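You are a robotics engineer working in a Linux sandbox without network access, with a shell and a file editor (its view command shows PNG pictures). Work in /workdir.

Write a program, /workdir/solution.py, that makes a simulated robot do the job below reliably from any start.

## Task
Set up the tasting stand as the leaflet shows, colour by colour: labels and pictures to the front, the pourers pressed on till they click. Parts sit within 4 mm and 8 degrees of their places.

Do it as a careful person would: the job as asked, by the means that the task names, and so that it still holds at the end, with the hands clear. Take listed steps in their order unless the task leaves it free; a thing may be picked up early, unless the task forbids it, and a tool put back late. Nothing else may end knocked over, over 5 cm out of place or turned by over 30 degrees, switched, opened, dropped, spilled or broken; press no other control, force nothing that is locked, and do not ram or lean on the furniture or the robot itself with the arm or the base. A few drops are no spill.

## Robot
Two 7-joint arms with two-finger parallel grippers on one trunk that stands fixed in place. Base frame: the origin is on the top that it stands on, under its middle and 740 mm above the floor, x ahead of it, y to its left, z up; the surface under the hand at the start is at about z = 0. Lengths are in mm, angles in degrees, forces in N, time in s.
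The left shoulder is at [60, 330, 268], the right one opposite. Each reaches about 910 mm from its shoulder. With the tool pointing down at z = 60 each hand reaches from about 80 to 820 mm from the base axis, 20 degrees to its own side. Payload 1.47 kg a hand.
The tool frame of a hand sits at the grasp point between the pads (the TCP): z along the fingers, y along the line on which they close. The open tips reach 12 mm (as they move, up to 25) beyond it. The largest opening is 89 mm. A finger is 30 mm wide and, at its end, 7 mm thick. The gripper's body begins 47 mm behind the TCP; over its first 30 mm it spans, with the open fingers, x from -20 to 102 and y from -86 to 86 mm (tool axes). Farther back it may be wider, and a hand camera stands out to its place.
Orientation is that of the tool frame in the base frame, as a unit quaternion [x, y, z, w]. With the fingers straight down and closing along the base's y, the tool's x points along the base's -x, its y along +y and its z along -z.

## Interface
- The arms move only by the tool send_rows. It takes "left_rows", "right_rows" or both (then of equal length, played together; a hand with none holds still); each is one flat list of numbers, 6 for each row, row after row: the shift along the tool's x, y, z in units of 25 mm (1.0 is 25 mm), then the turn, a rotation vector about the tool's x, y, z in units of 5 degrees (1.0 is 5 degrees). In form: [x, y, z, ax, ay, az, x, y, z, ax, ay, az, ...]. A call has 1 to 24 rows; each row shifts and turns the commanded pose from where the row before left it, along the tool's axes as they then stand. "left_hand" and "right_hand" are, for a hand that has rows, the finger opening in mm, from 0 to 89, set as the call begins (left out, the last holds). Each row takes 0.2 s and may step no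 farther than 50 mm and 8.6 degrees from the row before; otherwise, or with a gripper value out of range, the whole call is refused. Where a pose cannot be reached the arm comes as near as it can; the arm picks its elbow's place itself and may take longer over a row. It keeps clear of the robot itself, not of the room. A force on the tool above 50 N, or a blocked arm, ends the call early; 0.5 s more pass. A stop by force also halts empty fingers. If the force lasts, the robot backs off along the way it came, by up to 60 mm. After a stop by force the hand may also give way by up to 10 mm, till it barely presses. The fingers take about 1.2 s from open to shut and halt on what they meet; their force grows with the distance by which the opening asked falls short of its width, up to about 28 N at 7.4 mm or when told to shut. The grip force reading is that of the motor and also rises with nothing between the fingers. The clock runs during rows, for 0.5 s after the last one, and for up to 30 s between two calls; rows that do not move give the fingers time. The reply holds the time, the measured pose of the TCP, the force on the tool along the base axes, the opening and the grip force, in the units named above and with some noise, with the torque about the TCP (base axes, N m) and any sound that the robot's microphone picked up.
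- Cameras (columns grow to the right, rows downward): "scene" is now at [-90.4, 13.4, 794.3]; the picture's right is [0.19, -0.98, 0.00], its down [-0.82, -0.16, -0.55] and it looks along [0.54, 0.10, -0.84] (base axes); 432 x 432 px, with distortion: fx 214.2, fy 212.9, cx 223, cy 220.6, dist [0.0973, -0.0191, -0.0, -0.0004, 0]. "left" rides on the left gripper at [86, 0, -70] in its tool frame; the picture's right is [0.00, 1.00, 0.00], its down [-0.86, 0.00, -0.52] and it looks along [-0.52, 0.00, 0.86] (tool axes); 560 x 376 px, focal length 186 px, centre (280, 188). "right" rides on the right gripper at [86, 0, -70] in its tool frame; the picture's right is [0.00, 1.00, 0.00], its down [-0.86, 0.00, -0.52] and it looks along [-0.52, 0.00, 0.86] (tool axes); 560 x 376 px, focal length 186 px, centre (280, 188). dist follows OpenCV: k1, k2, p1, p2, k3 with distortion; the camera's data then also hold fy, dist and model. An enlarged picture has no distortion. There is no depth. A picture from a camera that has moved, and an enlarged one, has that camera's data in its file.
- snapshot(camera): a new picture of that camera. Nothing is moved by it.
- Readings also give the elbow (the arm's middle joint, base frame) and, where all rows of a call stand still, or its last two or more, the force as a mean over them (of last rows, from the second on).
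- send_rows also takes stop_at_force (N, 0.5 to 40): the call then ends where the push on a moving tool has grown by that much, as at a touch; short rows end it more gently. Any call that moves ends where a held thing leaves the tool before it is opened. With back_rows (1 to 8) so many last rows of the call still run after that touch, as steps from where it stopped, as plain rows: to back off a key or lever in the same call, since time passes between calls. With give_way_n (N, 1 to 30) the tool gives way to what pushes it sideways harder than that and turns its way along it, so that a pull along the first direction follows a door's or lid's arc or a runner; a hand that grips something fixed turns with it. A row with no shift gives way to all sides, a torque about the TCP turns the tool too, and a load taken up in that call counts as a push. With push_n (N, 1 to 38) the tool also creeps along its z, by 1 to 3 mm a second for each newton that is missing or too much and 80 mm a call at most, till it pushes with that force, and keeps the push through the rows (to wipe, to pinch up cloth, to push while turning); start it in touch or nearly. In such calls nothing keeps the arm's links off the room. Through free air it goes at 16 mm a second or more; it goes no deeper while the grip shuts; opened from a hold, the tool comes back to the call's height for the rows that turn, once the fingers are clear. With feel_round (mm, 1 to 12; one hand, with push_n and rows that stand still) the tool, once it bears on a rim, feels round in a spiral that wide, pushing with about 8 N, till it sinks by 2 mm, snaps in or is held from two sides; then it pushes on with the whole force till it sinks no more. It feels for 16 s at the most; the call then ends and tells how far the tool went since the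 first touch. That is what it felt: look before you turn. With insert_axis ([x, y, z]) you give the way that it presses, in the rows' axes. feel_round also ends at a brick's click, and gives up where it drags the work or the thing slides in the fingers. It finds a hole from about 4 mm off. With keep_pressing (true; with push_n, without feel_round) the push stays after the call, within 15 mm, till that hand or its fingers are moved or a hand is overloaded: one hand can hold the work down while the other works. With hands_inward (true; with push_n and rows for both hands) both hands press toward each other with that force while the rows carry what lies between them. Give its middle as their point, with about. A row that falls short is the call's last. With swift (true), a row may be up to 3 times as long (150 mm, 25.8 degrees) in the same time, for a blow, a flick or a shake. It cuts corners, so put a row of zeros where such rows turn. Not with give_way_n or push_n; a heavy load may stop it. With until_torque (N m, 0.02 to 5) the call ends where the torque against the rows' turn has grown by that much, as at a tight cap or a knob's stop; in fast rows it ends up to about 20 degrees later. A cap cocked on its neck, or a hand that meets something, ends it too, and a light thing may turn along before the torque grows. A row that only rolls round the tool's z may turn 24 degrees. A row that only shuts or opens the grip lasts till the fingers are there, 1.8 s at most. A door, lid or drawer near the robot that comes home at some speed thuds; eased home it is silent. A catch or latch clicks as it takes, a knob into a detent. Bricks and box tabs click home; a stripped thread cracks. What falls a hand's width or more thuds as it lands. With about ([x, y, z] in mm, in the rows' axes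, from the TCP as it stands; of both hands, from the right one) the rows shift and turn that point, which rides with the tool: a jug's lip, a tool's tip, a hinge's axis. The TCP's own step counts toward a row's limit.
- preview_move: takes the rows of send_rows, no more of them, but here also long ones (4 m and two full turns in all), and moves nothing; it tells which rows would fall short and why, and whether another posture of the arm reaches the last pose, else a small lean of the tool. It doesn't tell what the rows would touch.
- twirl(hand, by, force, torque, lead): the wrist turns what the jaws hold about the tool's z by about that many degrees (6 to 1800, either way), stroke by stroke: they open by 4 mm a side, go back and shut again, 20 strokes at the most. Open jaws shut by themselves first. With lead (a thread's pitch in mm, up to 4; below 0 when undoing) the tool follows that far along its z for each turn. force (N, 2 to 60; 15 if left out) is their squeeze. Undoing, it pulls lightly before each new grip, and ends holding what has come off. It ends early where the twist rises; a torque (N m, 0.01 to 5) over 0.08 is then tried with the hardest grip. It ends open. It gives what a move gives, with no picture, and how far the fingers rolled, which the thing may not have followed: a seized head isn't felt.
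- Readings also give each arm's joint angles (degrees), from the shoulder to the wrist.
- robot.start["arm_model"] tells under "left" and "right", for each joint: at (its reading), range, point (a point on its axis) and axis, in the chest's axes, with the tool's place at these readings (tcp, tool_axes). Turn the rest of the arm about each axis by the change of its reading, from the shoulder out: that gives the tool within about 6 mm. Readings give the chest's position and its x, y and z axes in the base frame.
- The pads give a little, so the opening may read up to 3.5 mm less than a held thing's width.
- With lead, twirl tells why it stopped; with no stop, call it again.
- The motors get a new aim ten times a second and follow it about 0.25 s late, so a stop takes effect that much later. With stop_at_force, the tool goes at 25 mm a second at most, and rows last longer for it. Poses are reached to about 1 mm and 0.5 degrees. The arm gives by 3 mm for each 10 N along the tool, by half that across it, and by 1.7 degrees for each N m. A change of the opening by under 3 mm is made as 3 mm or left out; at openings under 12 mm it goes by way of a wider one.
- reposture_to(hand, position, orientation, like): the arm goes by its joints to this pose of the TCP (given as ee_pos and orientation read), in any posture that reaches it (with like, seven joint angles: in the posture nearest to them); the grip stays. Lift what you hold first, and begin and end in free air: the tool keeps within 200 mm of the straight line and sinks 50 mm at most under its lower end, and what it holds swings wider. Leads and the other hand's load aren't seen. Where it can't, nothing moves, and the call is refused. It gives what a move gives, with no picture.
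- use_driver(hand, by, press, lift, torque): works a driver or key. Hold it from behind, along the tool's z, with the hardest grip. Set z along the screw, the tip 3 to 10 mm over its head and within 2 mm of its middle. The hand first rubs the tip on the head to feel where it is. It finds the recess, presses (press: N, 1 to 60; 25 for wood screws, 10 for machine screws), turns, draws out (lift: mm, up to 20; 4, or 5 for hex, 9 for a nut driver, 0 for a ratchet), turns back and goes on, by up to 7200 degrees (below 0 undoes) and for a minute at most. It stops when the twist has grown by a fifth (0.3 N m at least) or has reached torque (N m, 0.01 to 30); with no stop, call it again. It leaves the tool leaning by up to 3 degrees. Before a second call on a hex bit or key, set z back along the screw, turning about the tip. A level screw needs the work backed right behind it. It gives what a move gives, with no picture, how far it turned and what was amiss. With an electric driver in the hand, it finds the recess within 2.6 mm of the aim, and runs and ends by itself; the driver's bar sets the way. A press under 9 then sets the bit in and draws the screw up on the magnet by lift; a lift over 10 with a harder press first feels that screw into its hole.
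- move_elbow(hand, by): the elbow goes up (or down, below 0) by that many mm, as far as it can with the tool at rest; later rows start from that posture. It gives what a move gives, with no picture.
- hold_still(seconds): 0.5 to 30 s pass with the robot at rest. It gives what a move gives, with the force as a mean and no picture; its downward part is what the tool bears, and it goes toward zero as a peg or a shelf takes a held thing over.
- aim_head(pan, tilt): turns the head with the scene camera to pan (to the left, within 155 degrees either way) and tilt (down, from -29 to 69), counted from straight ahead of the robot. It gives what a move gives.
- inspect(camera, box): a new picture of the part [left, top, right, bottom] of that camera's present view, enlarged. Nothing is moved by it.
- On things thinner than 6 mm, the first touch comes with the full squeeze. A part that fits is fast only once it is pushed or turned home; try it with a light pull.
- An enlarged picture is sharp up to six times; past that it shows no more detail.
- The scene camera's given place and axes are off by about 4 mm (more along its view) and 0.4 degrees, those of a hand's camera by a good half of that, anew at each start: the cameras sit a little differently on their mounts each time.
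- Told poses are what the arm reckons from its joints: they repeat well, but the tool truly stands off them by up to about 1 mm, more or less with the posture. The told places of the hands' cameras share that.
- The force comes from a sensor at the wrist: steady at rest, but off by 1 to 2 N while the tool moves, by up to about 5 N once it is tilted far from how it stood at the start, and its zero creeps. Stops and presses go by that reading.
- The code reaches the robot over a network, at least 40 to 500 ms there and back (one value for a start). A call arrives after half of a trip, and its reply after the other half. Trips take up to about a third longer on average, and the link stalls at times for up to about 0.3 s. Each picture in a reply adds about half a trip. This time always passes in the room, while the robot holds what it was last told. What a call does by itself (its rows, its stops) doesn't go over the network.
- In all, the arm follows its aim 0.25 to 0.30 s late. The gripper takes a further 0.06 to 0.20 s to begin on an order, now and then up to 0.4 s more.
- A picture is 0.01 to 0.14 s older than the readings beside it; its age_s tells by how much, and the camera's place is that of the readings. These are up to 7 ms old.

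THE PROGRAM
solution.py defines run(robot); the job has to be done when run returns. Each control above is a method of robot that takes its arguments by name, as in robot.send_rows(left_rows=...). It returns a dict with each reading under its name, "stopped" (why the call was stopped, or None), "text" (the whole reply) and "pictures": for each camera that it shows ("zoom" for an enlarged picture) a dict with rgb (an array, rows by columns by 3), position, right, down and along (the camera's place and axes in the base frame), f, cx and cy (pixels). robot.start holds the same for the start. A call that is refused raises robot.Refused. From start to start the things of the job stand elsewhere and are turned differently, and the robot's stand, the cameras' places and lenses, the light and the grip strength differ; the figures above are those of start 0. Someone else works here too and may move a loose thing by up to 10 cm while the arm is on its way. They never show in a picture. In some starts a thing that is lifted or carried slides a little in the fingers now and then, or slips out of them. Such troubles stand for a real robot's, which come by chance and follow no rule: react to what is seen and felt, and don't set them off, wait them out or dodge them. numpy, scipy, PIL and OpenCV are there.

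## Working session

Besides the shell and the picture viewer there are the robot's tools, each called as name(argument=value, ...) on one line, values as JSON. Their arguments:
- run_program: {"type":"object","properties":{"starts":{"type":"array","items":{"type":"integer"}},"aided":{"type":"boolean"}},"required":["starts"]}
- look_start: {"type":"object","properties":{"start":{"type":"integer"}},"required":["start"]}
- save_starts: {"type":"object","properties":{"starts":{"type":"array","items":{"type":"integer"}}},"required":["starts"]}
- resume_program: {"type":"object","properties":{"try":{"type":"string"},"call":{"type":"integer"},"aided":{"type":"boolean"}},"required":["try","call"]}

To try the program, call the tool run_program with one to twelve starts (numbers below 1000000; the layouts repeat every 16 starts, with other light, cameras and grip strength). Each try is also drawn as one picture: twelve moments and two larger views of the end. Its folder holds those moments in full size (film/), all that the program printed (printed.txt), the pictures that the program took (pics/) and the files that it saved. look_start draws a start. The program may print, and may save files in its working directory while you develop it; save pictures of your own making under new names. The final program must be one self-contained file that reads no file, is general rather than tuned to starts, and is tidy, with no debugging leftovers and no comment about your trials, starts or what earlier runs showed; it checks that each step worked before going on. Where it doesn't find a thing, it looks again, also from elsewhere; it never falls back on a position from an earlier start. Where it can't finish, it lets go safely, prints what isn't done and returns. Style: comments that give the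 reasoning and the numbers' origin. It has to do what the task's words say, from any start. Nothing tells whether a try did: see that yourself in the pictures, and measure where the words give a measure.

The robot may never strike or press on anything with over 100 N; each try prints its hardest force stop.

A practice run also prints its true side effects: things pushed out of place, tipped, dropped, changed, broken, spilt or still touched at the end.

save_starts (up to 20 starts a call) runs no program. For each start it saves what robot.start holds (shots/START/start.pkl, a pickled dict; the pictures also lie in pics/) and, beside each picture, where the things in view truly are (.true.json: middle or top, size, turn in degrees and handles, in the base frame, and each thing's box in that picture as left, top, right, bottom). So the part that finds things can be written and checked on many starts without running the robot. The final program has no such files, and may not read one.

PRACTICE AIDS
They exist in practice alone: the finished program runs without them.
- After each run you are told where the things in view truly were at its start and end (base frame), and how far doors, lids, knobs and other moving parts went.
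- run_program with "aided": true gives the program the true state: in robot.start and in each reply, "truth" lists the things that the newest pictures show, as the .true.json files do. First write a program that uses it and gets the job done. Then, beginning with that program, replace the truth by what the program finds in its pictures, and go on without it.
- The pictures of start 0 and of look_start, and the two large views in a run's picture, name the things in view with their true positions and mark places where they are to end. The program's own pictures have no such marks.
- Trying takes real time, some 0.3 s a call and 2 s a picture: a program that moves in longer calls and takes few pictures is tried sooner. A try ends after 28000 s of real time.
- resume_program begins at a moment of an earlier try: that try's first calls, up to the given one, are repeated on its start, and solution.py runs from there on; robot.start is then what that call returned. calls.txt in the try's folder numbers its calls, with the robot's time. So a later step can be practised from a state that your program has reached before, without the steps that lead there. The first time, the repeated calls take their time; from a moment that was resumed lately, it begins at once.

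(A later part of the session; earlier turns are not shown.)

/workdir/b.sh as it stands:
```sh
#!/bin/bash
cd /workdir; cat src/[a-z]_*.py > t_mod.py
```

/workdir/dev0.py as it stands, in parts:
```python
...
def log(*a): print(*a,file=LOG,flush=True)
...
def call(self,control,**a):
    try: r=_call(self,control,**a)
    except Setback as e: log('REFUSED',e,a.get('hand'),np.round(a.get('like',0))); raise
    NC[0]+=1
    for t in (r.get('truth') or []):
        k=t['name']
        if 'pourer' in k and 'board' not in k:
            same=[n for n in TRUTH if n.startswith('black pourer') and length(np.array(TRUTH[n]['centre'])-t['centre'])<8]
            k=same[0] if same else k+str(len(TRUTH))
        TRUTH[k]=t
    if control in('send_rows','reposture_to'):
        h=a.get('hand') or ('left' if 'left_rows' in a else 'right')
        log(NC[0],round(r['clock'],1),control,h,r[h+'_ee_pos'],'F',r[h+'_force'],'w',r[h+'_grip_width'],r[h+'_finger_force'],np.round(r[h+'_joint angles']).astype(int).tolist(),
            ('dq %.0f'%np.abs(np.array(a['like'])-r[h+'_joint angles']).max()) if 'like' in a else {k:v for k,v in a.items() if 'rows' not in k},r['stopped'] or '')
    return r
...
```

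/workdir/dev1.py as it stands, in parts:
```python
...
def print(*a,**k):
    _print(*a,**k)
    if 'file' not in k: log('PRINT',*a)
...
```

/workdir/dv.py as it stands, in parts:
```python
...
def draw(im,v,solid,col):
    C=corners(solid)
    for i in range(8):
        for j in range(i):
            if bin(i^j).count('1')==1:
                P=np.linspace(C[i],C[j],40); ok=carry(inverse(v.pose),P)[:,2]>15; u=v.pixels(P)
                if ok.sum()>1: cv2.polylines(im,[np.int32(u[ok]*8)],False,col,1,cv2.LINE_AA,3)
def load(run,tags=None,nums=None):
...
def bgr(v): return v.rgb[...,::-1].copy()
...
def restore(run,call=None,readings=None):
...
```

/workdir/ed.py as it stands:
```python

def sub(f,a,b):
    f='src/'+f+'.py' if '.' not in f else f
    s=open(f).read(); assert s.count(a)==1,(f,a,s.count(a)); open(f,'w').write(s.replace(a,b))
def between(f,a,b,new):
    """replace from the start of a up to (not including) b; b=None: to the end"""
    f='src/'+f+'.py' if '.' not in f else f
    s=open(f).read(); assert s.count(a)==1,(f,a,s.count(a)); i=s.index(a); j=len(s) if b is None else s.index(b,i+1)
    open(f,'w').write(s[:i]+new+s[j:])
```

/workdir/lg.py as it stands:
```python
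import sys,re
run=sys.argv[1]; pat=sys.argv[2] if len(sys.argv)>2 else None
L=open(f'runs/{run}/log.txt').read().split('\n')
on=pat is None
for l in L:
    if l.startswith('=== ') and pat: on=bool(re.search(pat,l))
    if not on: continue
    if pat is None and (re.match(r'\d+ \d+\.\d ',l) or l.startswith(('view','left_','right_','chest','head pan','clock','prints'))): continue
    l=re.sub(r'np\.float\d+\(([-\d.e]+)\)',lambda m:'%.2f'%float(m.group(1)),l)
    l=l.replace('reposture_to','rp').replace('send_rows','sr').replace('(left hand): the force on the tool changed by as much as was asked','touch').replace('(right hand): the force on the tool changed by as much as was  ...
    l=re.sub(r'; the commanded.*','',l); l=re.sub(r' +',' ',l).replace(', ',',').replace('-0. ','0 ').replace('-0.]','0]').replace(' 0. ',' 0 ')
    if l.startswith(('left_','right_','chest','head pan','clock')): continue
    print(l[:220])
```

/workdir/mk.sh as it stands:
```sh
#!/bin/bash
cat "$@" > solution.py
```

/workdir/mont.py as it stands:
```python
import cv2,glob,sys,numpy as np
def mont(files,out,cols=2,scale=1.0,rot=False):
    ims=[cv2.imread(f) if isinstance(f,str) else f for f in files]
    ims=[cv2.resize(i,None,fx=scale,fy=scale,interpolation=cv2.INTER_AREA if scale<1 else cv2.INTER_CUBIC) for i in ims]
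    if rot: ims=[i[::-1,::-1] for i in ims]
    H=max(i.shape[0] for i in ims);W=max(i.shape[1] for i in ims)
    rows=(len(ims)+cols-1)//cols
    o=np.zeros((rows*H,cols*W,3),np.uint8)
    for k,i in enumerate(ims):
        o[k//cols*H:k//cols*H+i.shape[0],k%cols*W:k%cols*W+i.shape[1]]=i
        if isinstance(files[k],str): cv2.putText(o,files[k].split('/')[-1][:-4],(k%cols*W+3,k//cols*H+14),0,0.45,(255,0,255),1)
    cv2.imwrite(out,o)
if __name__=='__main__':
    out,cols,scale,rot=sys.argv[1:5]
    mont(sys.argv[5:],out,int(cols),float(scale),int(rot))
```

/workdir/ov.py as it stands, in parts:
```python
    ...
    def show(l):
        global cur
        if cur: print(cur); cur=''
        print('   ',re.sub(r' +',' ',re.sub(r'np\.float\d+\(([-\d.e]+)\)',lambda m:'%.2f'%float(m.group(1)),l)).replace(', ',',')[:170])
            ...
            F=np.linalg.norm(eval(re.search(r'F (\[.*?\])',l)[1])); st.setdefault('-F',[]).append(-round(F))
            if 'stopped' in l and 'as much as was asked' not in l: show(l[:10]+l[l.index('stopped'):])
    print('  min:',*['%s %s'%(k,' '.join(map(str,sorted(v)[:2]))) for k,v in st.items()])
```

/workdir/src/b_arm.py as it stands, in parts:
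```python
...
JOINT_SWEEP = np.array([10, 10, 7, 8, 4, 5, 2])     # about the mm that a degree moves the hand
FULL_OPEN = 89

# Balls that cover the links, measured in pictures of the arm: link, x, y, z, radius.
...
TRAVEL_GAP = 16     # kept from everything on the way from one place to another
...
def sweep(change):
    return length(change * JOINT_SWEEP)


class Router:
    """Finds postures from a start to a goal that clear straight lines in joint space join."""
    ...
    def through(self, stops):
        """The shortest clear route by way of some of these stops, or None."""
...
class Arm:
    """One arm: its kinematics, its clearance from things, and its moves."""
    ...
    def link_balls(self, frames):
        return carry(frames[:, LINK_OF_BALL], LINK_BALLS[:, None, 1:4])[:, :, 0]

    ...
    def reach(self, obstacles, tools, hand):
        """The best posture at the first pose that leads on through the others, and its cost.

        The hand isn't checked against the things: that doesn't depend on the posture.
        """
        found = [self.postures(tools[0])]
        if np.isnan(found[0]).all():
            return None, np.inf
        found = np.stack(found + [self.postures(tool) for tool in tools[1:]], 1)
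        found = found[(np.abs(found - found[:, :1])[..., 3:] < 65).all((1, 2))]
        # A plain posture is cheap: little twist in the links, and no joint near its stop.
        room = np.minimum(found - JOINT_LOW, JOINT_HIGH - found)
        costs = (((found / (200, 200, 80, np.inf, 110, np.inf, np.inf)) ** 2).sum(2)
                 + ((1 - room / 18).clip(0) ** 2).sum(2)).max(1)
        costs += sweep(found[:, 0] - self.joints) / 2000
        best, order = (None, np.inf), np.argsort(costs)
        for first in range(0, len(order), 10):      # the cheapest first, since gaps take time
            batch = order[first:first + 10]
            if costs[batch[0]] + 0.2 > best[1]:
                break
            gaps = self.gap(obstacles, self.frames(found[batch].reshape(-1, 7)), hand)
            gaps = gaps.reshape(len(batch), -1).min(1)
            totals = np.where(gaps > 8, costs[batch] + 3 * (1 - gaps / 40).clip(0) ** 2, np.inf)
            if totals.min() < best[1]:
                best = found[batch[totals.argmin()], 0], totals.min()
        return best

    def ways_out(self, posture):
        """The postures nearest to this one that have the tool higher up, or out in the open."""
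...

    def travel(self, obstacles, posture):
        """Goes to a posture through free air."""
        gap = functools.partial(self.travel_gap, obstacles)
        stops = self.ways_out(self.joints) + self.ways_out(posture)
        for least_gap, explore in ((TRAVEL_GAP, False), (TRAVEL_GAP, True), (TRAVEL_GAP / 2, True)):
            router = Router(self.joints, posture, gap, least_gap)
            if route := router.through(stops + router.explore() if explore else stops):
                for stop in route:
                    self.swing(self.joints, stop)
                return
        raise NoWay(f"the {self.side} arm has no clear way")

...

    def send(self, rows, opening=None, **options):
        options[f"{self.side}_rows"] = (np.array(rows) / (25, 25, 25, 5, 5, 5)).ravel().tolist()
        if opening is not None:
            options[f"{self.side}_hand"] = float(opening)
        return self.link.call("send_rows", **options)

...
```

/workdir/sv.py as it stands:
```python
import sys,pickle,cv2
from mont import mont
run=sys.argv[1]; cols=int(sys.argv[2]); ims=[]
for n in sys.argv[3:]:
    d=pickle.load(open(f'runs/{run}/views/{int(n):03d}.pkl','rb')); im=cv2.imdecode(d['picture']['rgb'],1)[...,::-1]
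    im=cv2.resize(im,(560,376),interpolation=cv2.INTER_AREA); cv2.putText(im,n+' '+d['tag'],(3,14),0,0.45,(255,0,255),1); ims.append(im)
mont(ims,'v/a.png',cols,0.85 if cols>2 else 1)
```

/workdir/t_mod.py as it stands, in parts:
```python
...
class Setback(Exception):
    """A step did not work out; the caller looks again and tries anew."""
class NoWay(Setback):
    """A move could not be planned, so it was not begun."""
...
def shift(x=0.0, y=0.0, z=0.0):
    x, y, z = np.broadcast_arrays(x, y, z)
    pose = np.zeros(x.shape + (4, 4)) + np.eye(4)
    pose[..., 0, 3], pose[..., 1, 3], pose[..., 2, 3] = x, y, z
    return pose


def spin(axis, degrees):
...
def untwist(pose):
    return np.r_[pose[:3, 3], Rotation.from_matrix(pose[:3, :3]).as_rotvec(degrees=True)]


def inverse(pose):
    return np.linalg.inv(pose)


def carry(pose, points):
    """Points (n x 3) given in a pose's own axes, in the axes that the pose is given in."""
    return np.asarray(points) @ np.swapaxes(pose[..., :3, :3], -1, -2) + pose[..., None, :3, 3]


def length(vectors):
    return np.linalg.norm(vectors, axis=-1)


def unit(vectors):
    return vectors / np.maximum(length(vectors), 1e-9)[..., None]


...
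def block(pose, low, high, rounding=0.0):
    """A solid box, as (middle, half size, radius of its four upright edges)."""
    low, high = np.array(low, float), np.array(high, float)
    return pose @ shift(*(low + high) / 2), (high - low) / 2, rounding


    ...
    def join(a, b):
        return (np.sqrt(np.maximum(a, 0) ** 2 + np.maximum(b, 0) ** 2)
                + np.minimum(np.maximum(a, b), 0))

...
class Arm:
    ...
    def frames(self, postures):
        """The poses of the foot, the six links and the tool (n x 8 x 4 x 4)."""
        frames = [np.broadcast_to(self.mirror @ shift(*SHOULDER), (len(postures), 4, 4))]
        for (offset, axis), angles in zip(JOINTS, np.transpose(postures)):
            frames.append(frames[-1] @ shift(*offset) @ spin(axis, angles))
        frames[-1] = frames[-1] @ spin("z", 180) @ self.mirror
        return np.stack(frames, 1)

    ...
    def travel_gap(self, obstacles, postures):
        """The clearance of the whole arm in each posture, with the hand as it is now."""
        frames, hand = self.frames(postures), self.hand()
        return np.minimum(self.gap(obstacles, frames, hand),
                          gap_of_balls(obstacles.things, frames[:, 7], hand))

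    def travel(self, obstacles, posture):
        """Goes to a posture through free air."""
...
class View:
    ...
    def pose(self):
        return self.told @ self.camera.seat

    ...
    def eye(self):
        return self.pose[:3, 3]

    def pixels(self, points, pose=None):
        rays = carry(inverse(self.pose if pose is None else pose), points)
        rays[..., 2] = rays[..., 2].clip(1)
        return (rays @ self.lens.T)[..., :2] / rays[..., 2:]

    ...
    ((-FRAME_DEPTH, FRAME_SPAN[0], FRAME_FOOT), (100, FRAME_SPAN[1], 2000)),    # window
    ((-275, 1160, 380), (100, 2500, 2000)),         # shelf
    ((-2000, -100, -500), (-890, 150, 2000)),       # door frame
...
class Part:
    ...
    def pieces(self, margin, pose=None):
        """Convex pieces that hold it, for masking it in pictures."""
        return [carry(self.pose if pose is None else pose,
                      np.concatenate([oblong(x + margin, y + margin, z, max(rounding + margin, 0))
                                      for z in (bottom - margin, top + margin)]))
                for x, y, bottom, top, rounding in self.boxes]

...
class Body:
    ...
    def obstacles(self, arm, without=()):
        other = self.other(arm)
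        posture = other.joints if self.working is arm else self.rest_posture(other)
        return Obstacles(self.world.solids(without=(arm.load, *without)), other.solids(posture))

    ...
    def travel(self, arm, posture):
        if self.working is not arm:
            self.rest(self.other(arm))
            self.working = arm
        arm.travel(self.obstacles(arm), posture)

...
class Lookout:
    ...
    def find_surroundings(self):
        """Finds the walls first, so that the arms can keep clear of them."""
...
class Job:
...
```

View /workdir/v/a.png

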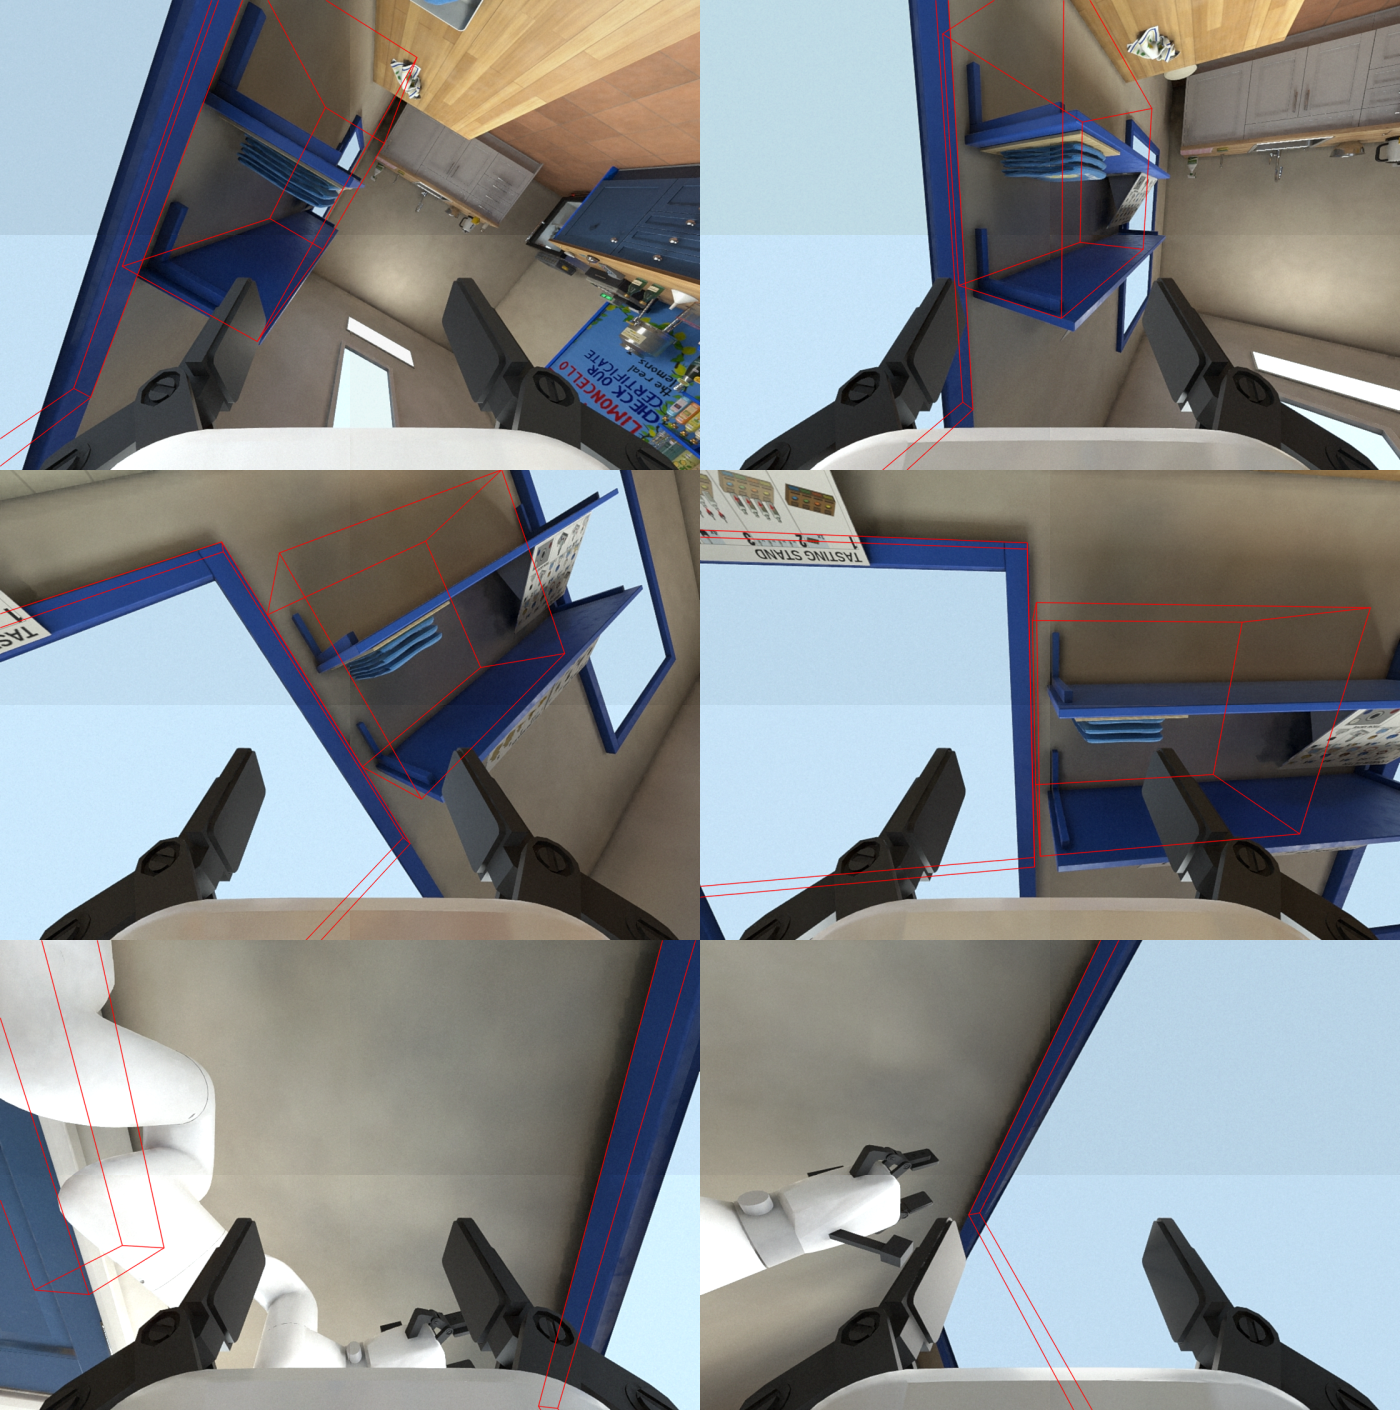

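```bash
cd /workdir && export OMP_NUM_THREADS=1 && cat > t.py <<'E'
from dv import *
np.set_printoptions(suppress=True,precision=0,linewidth=200)
room=shift(713.5,-543.1)@spin('z',2.6)
V=load('023_start11')[4:8]
def tri(px):
    A=np.zeros((3,3)); b=np.zeros(3); R=[]
    for v,p in zip(V,px):
        if p is None: continue
        d=unit(v.pose[:3,:3]@np.linalg.solve(v.lens,[p[0]*1.6,p[1]*1.6,1])); M=np.eye(3)-np.outer(d,d); A+=M; b+=M@v.eye; R.append((M,v.eye))
    x=np.linalg.solve(A,b); return carry(inverse(room),[x])[0],[round(float(length(M@(x-e))),1) for M,e in R]
print(tri([(260,343),(373,329),(443,330),(358,399)]))
print(tri([(328,160),(382,128),None,(359,243)]))
print('bracket foot',tri([(250,8),(270,63),(296,143),(355,160)]))
ims=[]
for v in V:
    im=bgr(v); 
    for lo,hi in (((-305,1185,570),(0,1800,605)),((-305,1185,900),(0,1800,930))): draw(im,v,block(room,lo,hi),(0,0,255))
    c=v.pixels(carry(room,[(-200,1190,650)]))[0].astype(int); c=np.clip(c,(280,188),(840,564)); ims.append(im[c[1]-188:c[1]+188,c[0]-280:c[0]+280])
mont(ims,'v/a.png',2,1)
E
python t.py
```

```text
(array([-278., 1200.,  939.]), [0.8, 1.1, 1.0, 1.0])
(array([-250., 1213.,  573.]), [30.3, 30.0, 11.7])
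bracket foot (array([   3., 1228.,  408.]), [6.0, 4.8, 5.7, 3.6])
```

View /workdir/v/a.png

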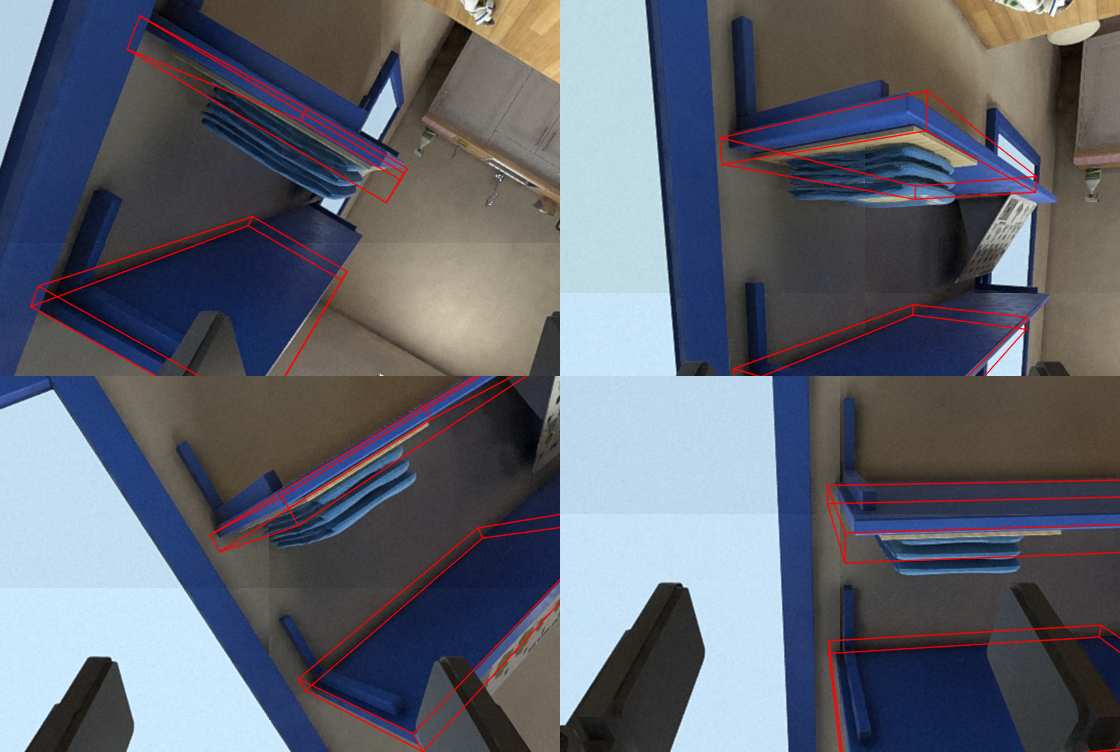

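```bash
cd /workdir && cat > e5.py <<'E'

def run(robot):
    job=Job(robot); world,body=job.world,job.body
    job.lookout.find_surroundings()
    arm=body.arms[0]; R=[]
    body.travel(arm,np.array([0,-30,0,120,0,60,-60.]))
    def go(q):
        q=np.array(q,float); T=arm.frames([q])[0,7]; a=arm.joints; t=arm.link.readings['clock']
        try:
            r=robot.reposture_to(hand='left',position=T[:3,3].tolist(),orientation=Rotation.from_matrix(T[:3,:3]).as_quat().tolist(),like=q.tolist()); arm.link.readings.update(r)
            d=np.abs(arm.joints-q).max()
            if len(R)==0 or (d>20 and sum(x[3]>20 for x in R)<2): log(r['text'])
        except robot.Refused: d=-1
        R.append((a,q,arm.joints,d,arm.link.readings['clock']-t)); return d
    A=np.array([0,-57,6,134,-29,26,-57.]); S=np.array([-38,-20,36,129,2,76,-98.])
    go(S); go(A); go(A); go(A); go([0,-30,0,120,0,60,-60.]); go(S)
    for s in np.linspace(0,1,9)[1:]: go(S+(A-S)*s)
    ob=body.obstacles(arm); rng=np.random.default_rng(1)
    while len(R)<400:
        q=arm.joints+rng.normal(size=7)*rng.choice([6,12,20,30])
        if not ((q>(-70,-95,-70,50,-110,-60,-160))&(q<(70,40,70,165,110,140,160))).all(): continue
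        if arm.travel_gap(ob,q[None])[0]<28 or arm.frames([q])[0,7,2,3]<330 or arm.frames([q])[0,7,0,3]>480 or arm.travel_gap(ob,np.linspace(arm.joints,q,12)[2:]).min()<16: continue
        d=go(q)
        if d>20: go(q)
    pickle.dump(R,open('R.pkl','wb'))
E
./mk.sh t_mod.py dev0.py dev1.py e5.py
```

```text
(no output)
```

run_program(starts=[11], aided=true)

```text
start 11: the program ran to its end; ended at 655 s after 406 calls; force stops 0; side effects: none; picture: runs/024_start11/film.png
truly, at the start (base frame, mm): tasting stand middle [343.0, 45.0, 19.0], turned -104.0 degrees; yellow sample bottle middle [404.0, 385.0, 72.0], turned -89.0 degrees; yellow liqueur cup middle [460.0, 366.0, 34.0], turned -94.0 degrees; orange sample bottle middle [493.0, 536.0, 18.0], turned 89.0 degrees; orange liqueur cup middle [205.0, 310.0, 34.0], turned -56.0 degrees; orange picture tile middle [251.0, -202.0, 30.0], turned -85.0 degrees; green sample bottle middle [379.0, 274.0, 72.0], turned -18.0 degrees; green liqueur cup middle [303.0, 388.0, 34.0], turned -87.0 degrees; blue sample bottle middle [448.0, 305.0, 72.0], turned -87.0 degrees; blue liqueur cup middle [151.0, 424.0, 18.0], turned 144.0 degrees; blue picture tile middle [259.0, -292.0, 30.0], turned -85.0 degrees; black pourer middle [390.0, -190.0, 36.0], turned -85.0 degrees; black pourer middle [398.0, -279.0, 36.0], turned -85.0 degrees; black pourer middle [321.0, -196.0, 36.0], turned -85.0 degrees; black pourer middle [329.0, -286.0, 36.0], turned -85.0 degrees; leaflet middle [587.0, 24.0, 133.0], turned -88.0 degrees
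truly, at the end (base frame, mm): tasting stand middle [343.0, 45.0, 19.0], turned -104.0 degrees; yellow sample bottle middle [404.0, 385.0, 72.0], turned -89.0 degrees; yellow liqueur cup middle [460.0, 366.0, 34.0], turned -94.0 degrees; orange sample bottle middle [493.0, 536.0, 18.0], turned 89.0 degrees; green sample bottle middle [379.0, 274.0, 72.0], turned -18.0 degrees; blue sample bottle middle [448.0, 305.0, 72.0], turned -87.0 degrees; blue liqueur cup middle [151.0, 424.0, 18.0], turned 144.0 degrees; black pourer middle [390.0, -190.0, 36.0], turned -85.0 degrees; black pourer middle [398.0, -279.0, 36.0], turned -85.0 degrees
```

```bash
cd /workdir && export OMP_NUM_THREADS=1 && grep -v "^left_\|^right_\|^chest\|^head\|^view" runs/024_start11/log.txt | cut -c1-250 | tail; cat > t.py <<'E'
from dv import *
np.set_printoptions(suppress=True,precision=0,linewidth=200)
job=restore('021_start4'); arm=job.left
R=pickle.load(open('runs/024_start11/R.pkl','rb'))
def sv(q):
    T=arm.frames(np.r_[[q],q+np.eye(7)*.01])[:,7]; J=np.array([untwist(inverse(T[0])@t) for t in T[1:]])/.01; J[:,:3]/=5
    return np.linalg.svd(J)[1][-1]
f=lambda q:' '.join('%d'%x for x in np.round(q))
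for i,(a,q,b,d,t) in enumerate(R):
    if i<14 or d<0 or d>8: print(i,f(a),'|',f(q),'|',f(b) if d>8 else '','| d %d t %.1f sv %.2f'%(d,t,sv(q)),f(arm.frames([q])[0,7,:3,3]))
print(np.percentile([sv(r[1]) for r in R],[1,10,50]))
E
python t.py
```

```text
1 6.9 reposture_to right [344.1, -259.9, 397.9] F [-0.1, 0.1, -0.2] w 88.9 0.2 [-17, -69, 10, 149, 34, 68, -144] dq 4 
3 9.1 reposture_to left [347.4, 165.0, 419.7] F [-0.2, 1.0, 0.0] w 88.9 0.0 [33, -45, 6, 132, -15, 72, -138] dq 0 
room [717.8, -543.2, 3.2] guess [718.8, -540.5, 2.5]
5 12.4 reposture_to right [449.1, -398.1, 928.8] F [0.5, 0.3, 0.1] w 88.9 0.0 [-12, -8, 1, 42, 1, 65, -90] dq 2 
6 14.8 reposture_to left [491.2, 330.2, 450.5] F [-0.5, 1.1, 0.4] w 88.9 0.1 [0, -30, 0, 120, 0, 60, -60] dq 0 
clock: 16.4
clock: 21.1
clock: 22.6
0 0 -30 0 120 0 60 -60 | -38 -20 36 129 2 76 -98 |  | d 0 t 1.6 sv 0.40 411 349 247
1 -38 -20 36 129 2 76 -98 | 0 -57 6 134 -29 26 -57 | -49 -47 18 101 -139 -45 68 | d 124 t 4.7 sv 0.41 415 296 647
2 -49 -47 18 101 -139 -45 68 | 0 -57 6 134 -29 26 -57 | -80 -55 17 106 -107 -65 48 | d 104 t 1.5 sv 0.41 415 296 647
3 -80 -55 17 106 -107 -65 48 | 0 -57 6 134 -29 26 -57 | -79 -55 17 106 -108 -64 48 | d 105 t 0.9 sv 0.41 415 296 647
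4 -79 -55 17 106 -108 -64 48 | 0 -30 0 120 0 60 -60 |  | d 1 t 3.5 sv 0.43 491 330 450
5 1 -30 -1 120 -1 60 -60 | -38 -20 36 129 2 76 -98 |  | d 0 t 1.6 sv 0.40 411 349 247
6 -38 -20 36 129 2 76 -98 | -33 -25 32 130 -2 70 -93 |  | d 1 t 1.0 sv 0.41 435 356 282
7 -35 -25 34 130 -1 70 -93 | -28 -29 28 130 -6 64 -88 |  | d 2 t 1.0 sv 0.42 456 357 325
8 -26 -28 26 130 -7 64 -86 | -24 -34 25 131 -10 57 -83 |  | d 0 t 1.0 sv 0.43 470 353 375
9 -23 -34 24 131 -10 57 -82 | -19 -38 21 132 -14 51 -78 |  | d 2 t 0.9 sv 0.44 477 344 428
10 -17 -38 20 131 -15 51 -76 | -14 -43 17 132 -17 45 -72 |  | d 1 t 1.0 sv 0.45 475 332 484
11 -16 -44 18 132 -16 44 -74 | -10 -48 14 133 -21 38 -67 |  | d 0 t 1.1 sv 0.45 464 319 541
12 -10 -48 14 133 -21 39 -68 | -5 -52 10 133 -25 32 -62 |  | d 0 t 1.0 sv 0.43 444 306 595
13 -4 -52 10 133 -26 33 -61 | 0 -57 6 134 -29 26 -57 |  | d 0 t 1.0 sv 0.41 415 296 647
17 18 -42 6 114 -33 32 -71 | 30 -75 -17 112 -38 34 -68 | -34 -25 -39 72 -102 -74 47 | d 114 t 3.1 sv 0.39 224 486 837
18 -34 -25 -39 72 -102 -74 47 | 30 -75 -17 112 -38 34 -68 | -34 -25 -39 72 -102 -74 47 | d 114 t 0.9 sv 0.39 224 486 837
19 -34 -25 -39 72 -102 -74 47 | 30 -59 -51 134 -82 -54 31 |  | d -1 t 0.0 sv 0.26 304 405 705
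39 2 -16 28 75 -12 62 33 | -41 -70 -21 58 18 67 15 |  | d -1 t 0.0 sv 0.20 -222 263 926
110 22 -46 -37 78 69 138 106 | 29 -63 -35 77 59 136 99 | 13 -51 -49 75 76 152 90 | d 16 t 1.3 sv 0.36 -45 389 705
116 -32 -61 -36 73 106 129 85 | -34 -74 -44 63 92 113 90 | -137 51 -107 64 -56 92 143 | d 147 t 6.1 sv 0.26 -272 136 784
117 -137 51 -107 64 -56 92 143 | -34 -74 -44 63 92 113 90 | -45 -58 -71 64 126 131 95 | d 34 t 5.3 sv 0.26 -272 136 784
122 30 -45 -64 51 109 103 88 | 32 -75 -65 97 108 113 72 | 24 -52 -79 100 135 132 83 | d 26 t 1.8 sv 0.43 -53 696 748
123 24 -52 -79 100 135 132 83 | 32 -75 -65 97 108 113 72 | 24 -52 -79 99 135 132 83 | d 26 t 0.9 sv 0.43 -53 696 748
126 4 -54 -64 139 106 98 84 | 11 -67 -56 143 76 99 109 | 1 -55 -54 142 82 112 106 | d 13 t 1.5 sv 0.45 222 406 608
129 -4 -40 -57 153 75 112 114 | 3 -64 -61 161 74 99 103 | -18 -41 -46 160 82 126 98 | d 26 t 1.1 sv 0.35 249 356 513
130 -18 -41 -46 160 82 126 98 | 3 -64 -61 161 74 99 103 | -18 -41 -46 160 82 126 98 | d 26 t 0.9 sv 0.35 249 356 513
150 4 -8 8 110 50 122 90 | -1 0 21 92 80 128 110 | 9 0 12 91 79 128 110 | d 9 t 1.4 sv 0.42 259 1 588
195 30 -58 -23 113 -43 27 20 | -11 -75 -27 98 -32 46 41 | -35 -62 -33 100 11 41 14 | d 42 t 2.9 sv 0.37 -42 653 812
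200 9 -61 2 132 -32 50 -37 | 12 -78 6 114 -12 53 -43 | 35 -74 11 111 -39 63 -24 | d 27 t 1.4 sv 0.41 154 281 788
203 28 -59 17 128 -4 22 -63 | 5 -73 16 134 -37 22 -47 | 36 -65 12 129 -73 46 -26 | d 35 t 2.2 sv 0.39 269 178 734
210 20 -71 -19 146 -32 39 -58 | -5 -89 2 133 -89 56 -51 | 63 -78 15 137 -126 115 -66 | d 68 t 3.5 sv 0.42 82 480 771
224 -11 0 -50 62 38 -36 -68 | -1 1 -64 66 56 -33 -110 | -13 0 -52 66 55 -33 -110 | d 12 t 1.6 sv 0.13 100 796 941
255 -15 -44 -37 92 -23 72 -15 | -14 -71 -54 72 -4 69 0 |  | d -1 t 0.0 sv 0.26 -255 730 684
274 -6 -36 -12 83 -22 86 1 | -49 0 -27 69 -59 54 -19 | 25 -16 -80 68 -83 68 -15 | d 74 t 2.1 sv 0.24 60 911 756
275 25 -16 -80 68 -83 68 -15 | -49 0 -27 69 -59 54 -19 | -37 0 -40 69 -59 54 -19 | d 12 t 2.3 sv 0.24 60 911 756
284 -64 -50 -43 107 -74 99 -95 | -44 -63 -56 110 -28 76 -97 | -49 -55 -58 110 -19 73 -103 | d 8 t 1.9 sv 0.41 -201 690 429
287 -28 -61 -56 127 -16 79 -81 | -15 -59 -49 121 -5 64 -97 | -23 -52 -47 121 5 64 -105 | d 10 t 2.1 sv 0.42 168 713 468
294 -22 -60 -46 141 6 67 -97 | -4 -67 -51 125 22 63 -102 | -39 -36 -43 121 55 87 -127 | d 34 t 1.9 sv 0.44 242 633 528
295 -39 -36 -43 121 55 87 -127 | -4 -67 -51 125 22 63 -102 | -37 -36 -44 121 55 86 -127 | d 33 t 0.9 sv 0.44 242 633 528
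316 -19 -52 6 104 91 72 -149 | -20 -81 -23 128 102 69 -148 |  | d -1 t 0.0 sv 0.47 57 346 834
317 -19 -52 6 104 91 72 -149 | -21 -68 -27 125 77 76 -136 | -40 -59 -26 125 88 93 -138 | d 19 t 2.4 sv 0.46 200 400 750
324 -28 -48 -40 131 77 66 -146 | -39 -66 -69 126 72 96 -153 |  | d -1 t 0.0 sv 0.47 -34 586 622
332 -46 -29 -55 112 85 70 -115 | -18 -73 -18 109 109 58 -105 | -95 -48 -16 116 159 105 -69 | d 77 t 3.0 sv 0.42 4 353 934
333 -95 -48 -16 116 159 105 -69 | -18 -73 -18 109 109 58 -105 | -65 -56 -24 114 138 93 -86 | d 47 t 2.2 sv 0.42 4 353 934
335 -56 -47 -36 89 107 126 -85 | -58 -55 -63 99 96 115 -83 | -9 -55 -62 48 -106 -94 112 | d 209 t 8.1 sv 0.40 -153 394 793
336 -9 -55 -62 48 -106 -94 112 | -58 -55 -63 99 96 115 -83 | -9 -55 -62 48 -106 -94 112 | d 209 t 0.9 sv 0.40 -153 394 793
337 -9 -55 -62 48 -106 -94 112 | 3 -72 -57 54 -109 -58 104 |  | d -1 t 0.0 sv 0.13 -313 543 816
352 44 -80 28 85 -37 -2 78 | 65 -76 54 73 -73 -16 78 | 72 -31 112 78 -120 28 62 | d 58 t 2.7 sv 0.06 -632 557 610
353 72 -31 112 78 -120 28 62 | 65 -76 54 73 -73 -16 78 | 72 -32 111 78 -120 27 63 | d 56 t 0.9 sv 0.06 -632 557 610
357 60 -29 57 56 -73 56 88 | 17 -67 65 74 -38 38 40 | 19 -62 71 73 -49 42 45 | d 10 t 1.7 sv 0.28 -380 -92 730
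359 14 -67 64 73 -54 42 38 | 27 -68 63 78 -61 34 48 | 33 -43 91 76 -97 59 53 | d 36 t 1.7 sv 0.29 -438 -6 753
360 33 -43 91 76 -97 59 53 | 27 -68 63 78 -61 34 48 | 33 -44 90 76 -96 57 53 | d 34 t 0.9 sv 0.29 -438 -6 753
361 33 -44 90 76 -96 57 53 | 31 -63 63 91 -60 5 30 | 41 -33 85 89 -100 34 39 | d 40 t 1.4 sv 0.22 -439 -74 666
362 41 -33 85 89 -100 34 39 | 31 -63 63 91 -60 5 30 | 41 -34 84 89 -99 33 39 | d 39 t 0.9 sv 0.22 -439 -74 666
363 41 -34 84 89 -99 33 39 | 51 -68 66 103 -82 30 42 | 59 -46 78 103 -101 51 42 | d 21 t 1.4 sv 0.29 -441 43 645
364 59 -46 78 103 -101 51 42 | 51 -68 66 103 -82 30 42 | 59 -46 78 103 -101 51 42 | d 21 t 0.8 sv 0.29 -441 43 645
367 68 -36 63 107 -100 68 49 | 55 -62 50 94 -87 71 68 | 64 -51 56 94 -99 83 67 | d 12 t 1.2 sv 0.39 -195 195 873
373 60 -52 64 95 -101 54 84 | 47 -81 25 108 -69 13 149 | 90 -53 41 108 -108 58 150 | d 44 t 2.9 sv 0.23 -215 197 870
374 90 -53 41 108 -108 58 150 | 47 -81 25 108 -69 13 149 | 89 -54 41 108 -108 56 150 | d 42 t 0.9 sv 0.23 -215 197 870
389 53 -40 63 101 -103 25 142 | 58 -49 67 103 -110 33 149 | 67 -34 71 104 -117 46 142 | d 14 t 1.3 sv 0.29 -418 15 680
393 68 -32 44 95 -70 -39 129 | 52 -94 63 89 -39 -44 113 | 58 -78 82 94 -32 -36 83 | d 29 t 1.8 sv 0.26 -698 444 338
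394 58 -78 82 94 -32 -36 83 | 52 -94 63 89 -39 -44 113 | 58 -78 82 94 -32 -36 83 | d 29 t 0.8 sv 0.26 -698 444 338
[0. 0. 0.]
```

```bash
cd /workdir && export OMP_NUM_THREADS=1 && cat > t.py <<'E'
from dv import *
np.set_printoptions(suppress=True,precision=0,linewidth=200)
job=restore('021_start4'); arm=job.left
R=pickle.load(open('runs/024_start11/R.pkl','rb'))
for lo,hi in((-100,-70),(-70,-60),(-60,-52),(-52,-45),(-45,-35),(-35,-5),(-5,5),(5,50)):
    S=sorted((int(np.abs(q-a).max()),int(d)) for a,q,b,d,t in R if lo<=q[1]<hi)
    print(lo,hi,len(S),S if hi<=-45 else [s for s in S if s[1]>4 or s[1]<0])
S=sorted((int(arm.frames([q])[0,7,2,3]),int(q[1]),int(d)) for a,q,b,d,t in R if q[1]<-55); print(S)
E
python t.py | sed 's/), (/ /g; s/, /:/g'
```

```text
-100 -70 46 [(5:0 5:0 7:1 7:3 8:0 9:0 13:0 15:147 17:0 19:0 20:27 22:0 22:1 26:-1 26:26 27:0 27:1 29:-1 29:0 29:29 30:2 30:4 31:0 31:0 32:35 32:114 33:0 35:-1 35:0 35:58 36:2 40:42 42:0 44:42 44:77 46:26 47:0 54:5 57:68 58:56 62:29 64:44 68:1 77:47 114:114 147:34)]
-70 -60 41 [(5:0 6:0 6:2 8:1 8:2 9:0 9:1 9:1 10:0 12:0 12:0 12:36 13:0 13:1 14:2 16:0 16:1 17:0 17:16 17:34 18:0 20:1 21:21 24:26 25:12 26:26 29:-1 30:13 31:2 32:19 33:21 34:3 34:33 36:34 40:39 45:0 45:8 47:10 49:0 51:40 53:-1)]
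-60 -52 40 [(6:0 6:0 6:2 6:3 7:0 7:3 8:0 9:0 9:0 9:3 9:4 10:0 10:1 11:1 12:0 12:1 12:5 13:0 13:1 14:1 15:3 16:0 16:10 19:3 21:0 23:0 26:1 26:209 30:1 30:1 31:1 34:0 41:0 42:2 48:2 50:124 63:-1 104:105 124:104 209:209)]
-52 -45 34 [(5:0 6:0 6:0 7:0 8:1 8:14 9:0 9:2 9:3 10:1 10:1 10:2 11:4 12:0 12:0 12:4 13:2 14:0 14:0 15:0 17:0 19:0 19:0 20:0 20:0 20:1 35:2 35:4 43:1 45:1 51:2 54:0 57:5 60:1)]
-45 -35 52 [(10:7 34:5)]
-35 -5 109 [(10:6 11:5)]
-5 5 23 [(6:5 9:6 16:5 20:6 29:6 30:9 41:12 43:74 74:12)]
5 50 55 [(24:6)]
[(337:-94:29 337:-94:29 340:-61:0 362:-60:0 363:-58:0 379:-57:0 382:-69:0 391:-56:1 407:-78:2 418:-62:0 429:-62:8 457:-55:0 466:-56:5 468:-59:10 513:-64:26 513:-64:26 525:-71:0 527:-66:33 527:-66:34 554:-59:3 560:-60:1 565:-74:0 566:-58:3 591:-56:0 594:-81:1 604:-58:4 607:-66:13 607:-61:0 608:-64:0 609:-76:56 609:-76:58 609:-59:3 612:-82:4 619:-68:0 622:-66:-1 645:-67:21 645:-67:21 646:-57:0 646:-57:104 646:-57:105 646:-57:124 665:-62:39 665:-62:40 667:-69:1 675:-61:0 683:-71:-1 704:-58:-1 705:-63:16 707:-59:1 724:-71:0 729:-66:10 732:-56:2 733:-73:0 733:-73:35 733:-61:0 736:-70:1 747:-74:26 747:-74:26 749:-67:19 752:-66:2 753:-68:34 753:-68:36 756:-63:2 764:-67:0 771:-89:1 771:-89:68 771:-75:0 776:-69:3 776:-56:1 777:-66:0 784:-74:34 784:-74:147 787:-78:0 787:-78:27 787:-61:0 790:-57:1 792:-55:209 792:-55:209 794:-58:2 798:-75:0 802:-80:0 802:-62:1 803:-55:3 805:-85:0 810:-73:3 812:-74:0 812:-74:42 816:-72:-1 822:-78:0 827:-68:2 832:-78:0 833:-81:-1 835:-70:5 837:-74:114 837:-74:114 839:-63:1 868:-80:2 869:-80:42 869:-80:44 872:-61:12 873:-58:0 877:-88:0 889:-88:0 891:-60:1 892:-62:1 905:-55:1 906:-67:2 914:-71:0 923:-55:1 926:-69:-1 933:-73:47 933:-73:77 947:-57:2 988:-77:0 1001:-72:1)]
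```

```bash
cd /workdir && cat > /tmp/e.py <<'E'
import sys; sys.path.insert(0,'/workdir')
from ed import *
between('b_arm','    def travel(self','    def send(self','''    def route(self, obstacles, posture):
        gap = functools.partial(self.travel_gap, obstacles)
        stops = self.ways_out(self.joints) + self.ways_out(posture)
        for share, explore in ((1, False), (1, True), (0.5, True)):
            router = Router(self.joints, posture, gap, share * TRAVEL_GAP)
            if route := router.through(stops + router.explore() if explore else stops):
                return route
        raise NoWay(f"the {self.side} arm has no clear way")

    def travel(self, obstacles, posture):
        """Goes to a posture through free air. If the arm strays, it goes on in shorter strides."""
        for stride in (360, 30, 10):
            if all(self.swing(self.joints, stop, stride) for stop in self.route(obstacles, posture)):
                return
        raise NoWay(f"the {self.side} arm does not follow its way")

    def swing(self, start, goal, stride):
        """Follows a straight line in joint space, and tells whether the arm has kept to it.

        reposture_to wants flat pieces. And with the upper arm upright or leaning far back,
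        it only finds the posture that is asked for from close by.
        """
        change = np.abs(goal - start).max()
        if sweep(goal - start) < 3:
            return True
        tools = self.frames(np.linspace(start, goal, 11))[:, 7]
        places = tools[:, :3, 3]
        bulge = length(places - np.linspace(places[0], places[-1], 11)).max()
        sag = places[[0, -1], 2].min() - places[:, 2].min()
        close_by = 10 if goal[1] < LEANING_BACK else 30 if abs(goal[1]) < 3 else stride
        if bulge < 130 and sag < 30 and change <= min(stride, close_by):
            with contextlib.suppress(NoWay):
                reply = self.link.call(
                    "reposture_to", hand=self.side, position=places[-1].tolist(),
                    orientation=Rotation.from_matrix(tools[-1, :3, :3]).as_quat().tolist(),
                    like=goal.tolist())
                if reply["stopped"]:
                    raise Setback(f"the {self.side} arm was {reply['stopped']}")
                asked, reached = self.link_balls(self.frames([goal, self.joints]))
                return length(asked - reached).max() < 35
        middle = (start + goal) / 2
        return change > 6 and self.swing(start, middle, stride) and self.swing(middle, goal, stride)

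''')
sub('b_arm','FULL_OPEN = 89\n','LEANING_BACK = -48      # beyond this angle of the second joint, travel is slow: see Arm.swing\nFULL_OPEN = 89\n')
sub('b_arm','''        costs += sweep(found[:, 0] - self.joints) / 2000
''','''        costs += sweep(found[:, 0] - self.joints) / 2000 + 0.4 * (found[:, 0, 1] < LEANING_BACK)
''')
sub('d_world','((-275, 1160, 380), (100, 2500, 2000)),         # shelf','((-283, 1190, 400), (100, 2500, 2000)),         # shelves')
sub('dev0.py',"('dq %.0f'%np.abs(np.array(a['like'])-r[h+'_joint angles']).max())","('dq %.0f'%(dq:=np.abs(np.array(a['like'])-r[h+'_joint angles']).max())+(' STRAY %s'%np.round(a['like']) if dq>20 else ''))")
sub('ov.py',"            if 'stopped' in l and 'as much as was asked' not in l:","            if 'STRAY' in l: show(l[:10]+l[l.index(' w '):])\n            if 'stopped' in l and 'as much as was asked' not in l and 'it sank and' not in l:")
E
python /tmp/e.py && ./b.sh; python lg.py 022_start13 "yellow cup call (475|543)" | grep -v "^ off" | cut -c1-170 | head -70; python sv.py 022_start13 2 120 123 124 129 132 133
```

```text
=== advance yellow cup call 475 view 120 cpu 137
476 875.0 rp left [357.5,539.8,104.7] F [-0.4,0.4,-0.5] w 49.0 0.0 [-17,1,-11,137,-16,57,19] dq 14 
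view 120 study yellow cup
478 878.7 rp left [377.4,574.0,108.5] F [-0.3,0.3,-0.6] w 49.0 0.1 [-36,-8,-3,152,17,24,135] dq 2 
view 121 study yellow cup
study yellow cup 0.82 (0.82,0.92)
 studied err [-0.2 0.7 -0.8] tilt 85/85 yaw 106/-149
 plan left cost 6.7 w 39 open 57 tilt 60 tcp [-16. 4. 42.] goal [348. 3. 30.] lean 0
480 881.5 sr left [377.7,573.9,108.5] F [-0.4,0.4,-0.5] w 56.8 0.0 [-36,-8,-3,152,17,24,135] {'left_hand': 57.5} 
481 885.3 rp left [182.5,458.7,82.2] F [-0.7,0.3,-0.5] w 56.8 0.1 [-79,-11,30,155,7,71,5] dq 2 
482 886.8 rp left [344.1,584.1,83.4] F [-0.6,0.1,-0.4] w 56.8 0.0 [-104,8,49,139,28,49,20] dq 5 
view 122 glance 
gone [(0.51,'yellow cup')] 1
view 123 take yellow cup
hover 0.72 [-0.2 -0.1 -1. 0 0 0 ]
485 889.4 sr left [347.1,583.6,68.9] F [-0.5,0.4,-0.3] w 56.8 0.0 [-103,10,49,140,28,46,18] {} 
486 891.6 sr left [356.5,585.3,34.9] F [-0.6,0.4,-0.3] w 56.8 0.1 [-99,19,46,139,24,38,21] {'stop_at_force': 8} 
487 893.7 sr left [356.4,585.2,35.0] F [-0.6,0.4,0.1] w 39.1 21.6 [-99,19,46,139,24,38,21] {'left_hand': 30.5} 
488 895.5 sr left [342.9,583.1,83.6] F [-0.8,0.3,-0.9] w 39.1 21.8 [-103,6,48,140,31,49,17] {} 
489 897.7 rp left [364.4,547.0,90.9] F [-0.6,0.4,-0.2] w 29.9 0.1 [-83,7,29,140,43,57,18] dq 2 stopped (left hand): the held thing left the tool
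BACK OUT
490 900.0 sr left [364.1,546.9,140.7] F [-0.6,0.5,-0.2] w 29.9 0.1 [-83,-1,27,138,42,66,22] {} 
PRINT the yellow cup has slipped out of the fingers
491 902.2 sr left [364.3,547.2,190.6] F [-0.3,0.3,-0.3] w 29.9 0.1 [-83,-7,26,135,42,74,25] {} 
PRINT the left arm was stopped: stopped (left hand): the held thing left the tool
492 905.8 rp left [281.2,651.5,47.5] F [-0.3,0.1,-0.4] w 29.9 0.0 [-71,8,13,140,8,38,-97] dq 1 
493 908.1 rp left [311.8,513.2,85.4] F [-0.6,0.2,-0.5] w 29.9 0.0 [-61,1,15,141,18,61,-26] dq 9 
494 910.8 rp left [403.4,492.1,240.0] F [-0.8,0.4,0.1] w 29.9 0.1 [-39,-16,17,131,-4,67,-72] dq 3 
495 912.8 sr left [403.5,492.1,240.2] F [-0.5,0.3,0.0] w 88.7 0.0 [-39,-16,17,131,-4,67,-72] {'left_hand': 89.0} 
view 124 look_round 
501 920.5 rp left [329.6,482.8,236.6] F [-0.8,0.8,0.0] w 88.7 0.1 [-33,-44,7,155,-2,56,145] dq 1 
view 125 look_round 
507 925.6 rp left [373.7,528.1,245.4] F [-0.6,0.4,-0.1] w 88.7 0.0 [-29,-21,-2,135,-4,64,60] dq 0 
view 126 look_round 
stock stand 0.81
gone [(0.35,'green bottle'),(0.59,'green cup'),(0.68,'blue bottle')] 4
stock: missing ['yellow cup']
513 931.0 rp left [92.4,464.7,330.8] F [-0.4,0.5,-0.1] w 88.7 0.0 [-53,-60,-15,140,-5,109,110] dq 1 
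view 127 look_over_table 
519 938.8 rp left [327.2,391.7,340.1] F [-0.5,0.5,-0.1] w 88.7 0.0 [-16,-44,-2,137,5,83,-117] dq 2 
view 128 look_over_table 
525 943.0 rp left [103.7,389.3,340.2] F [-0.5,0.5,0.1] w 88.7 0.1 [-2,-75,-17,141,-7,123,-137] dq 0 
view 129 look_over_table 
531 950.1 rp left [104.1,421.8,385.0] F [-0.6,0.4,-0.3] w 88.7 0.0 [-21,-70,-5,134,-13,119,52] dq 1 
532 951.3 rp left [104.1,421.8,339.5] F [-0.5,0.4,-0.3] w 88.7 0.1 [-17,-76,-7,144,-15,116,56] dq 0 
view 130 look_over_table 
538 956.1 rp left [301.4,469.9,342.2] F [-0.9,0.6,-0.2] w 88.7 0.1 [-18,-41,-8,133,-6,86,28] dq 0 
view 131 look_over_table 
stock stand 0.79
gone [(0.59,'green bottle'),(0.67,'blue bottle'),(0.78,'blue cup')] 8
stock: missing []
=== advance yellow cup call 543 view 132 cpu 143
544 964.5 rp left [449.6,539.3,203.4] F [-0.7,0.3,-0.3] w 88.7 0.0 [-35,-16,11,146,-28,31,-30] dq 1 
545 967.4 rp left [488.6,343.2,88.3] F [-0.7,0.4,-0.1] w 88.7 0.0 [-51,9,29,158,-52,-25,-88] dq 3 
view 132 study yellow cup
547 969.8 rp left [471.5,456.9,109.7] F [-0.7,0.8,-0.3] w 88.7 0.0 [-37,-4,20,148,-6,21,-84] dq 1 
548 971.7 rp left [435.1,280.0,220.2] F [-1.2,0.5,-0.4] w 88.7 0.0 [-22,-17,12,139,39,66,-80] dq 2 
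549 974.0 rp left [489.8,360.9,71.2] F [-1.0,0.6,0.0] w 88.7 0.1 [-8,14,-9,131,44,52,-100] dq 1 
view 133 study yellow cup
study yellow cup 0.69 (0.69,0.87)
 studied err [ 0.1 -0.4 -0.5] tilt 84/86 yaw -6/-114
PRINT no hand can get at the yellow cup
```

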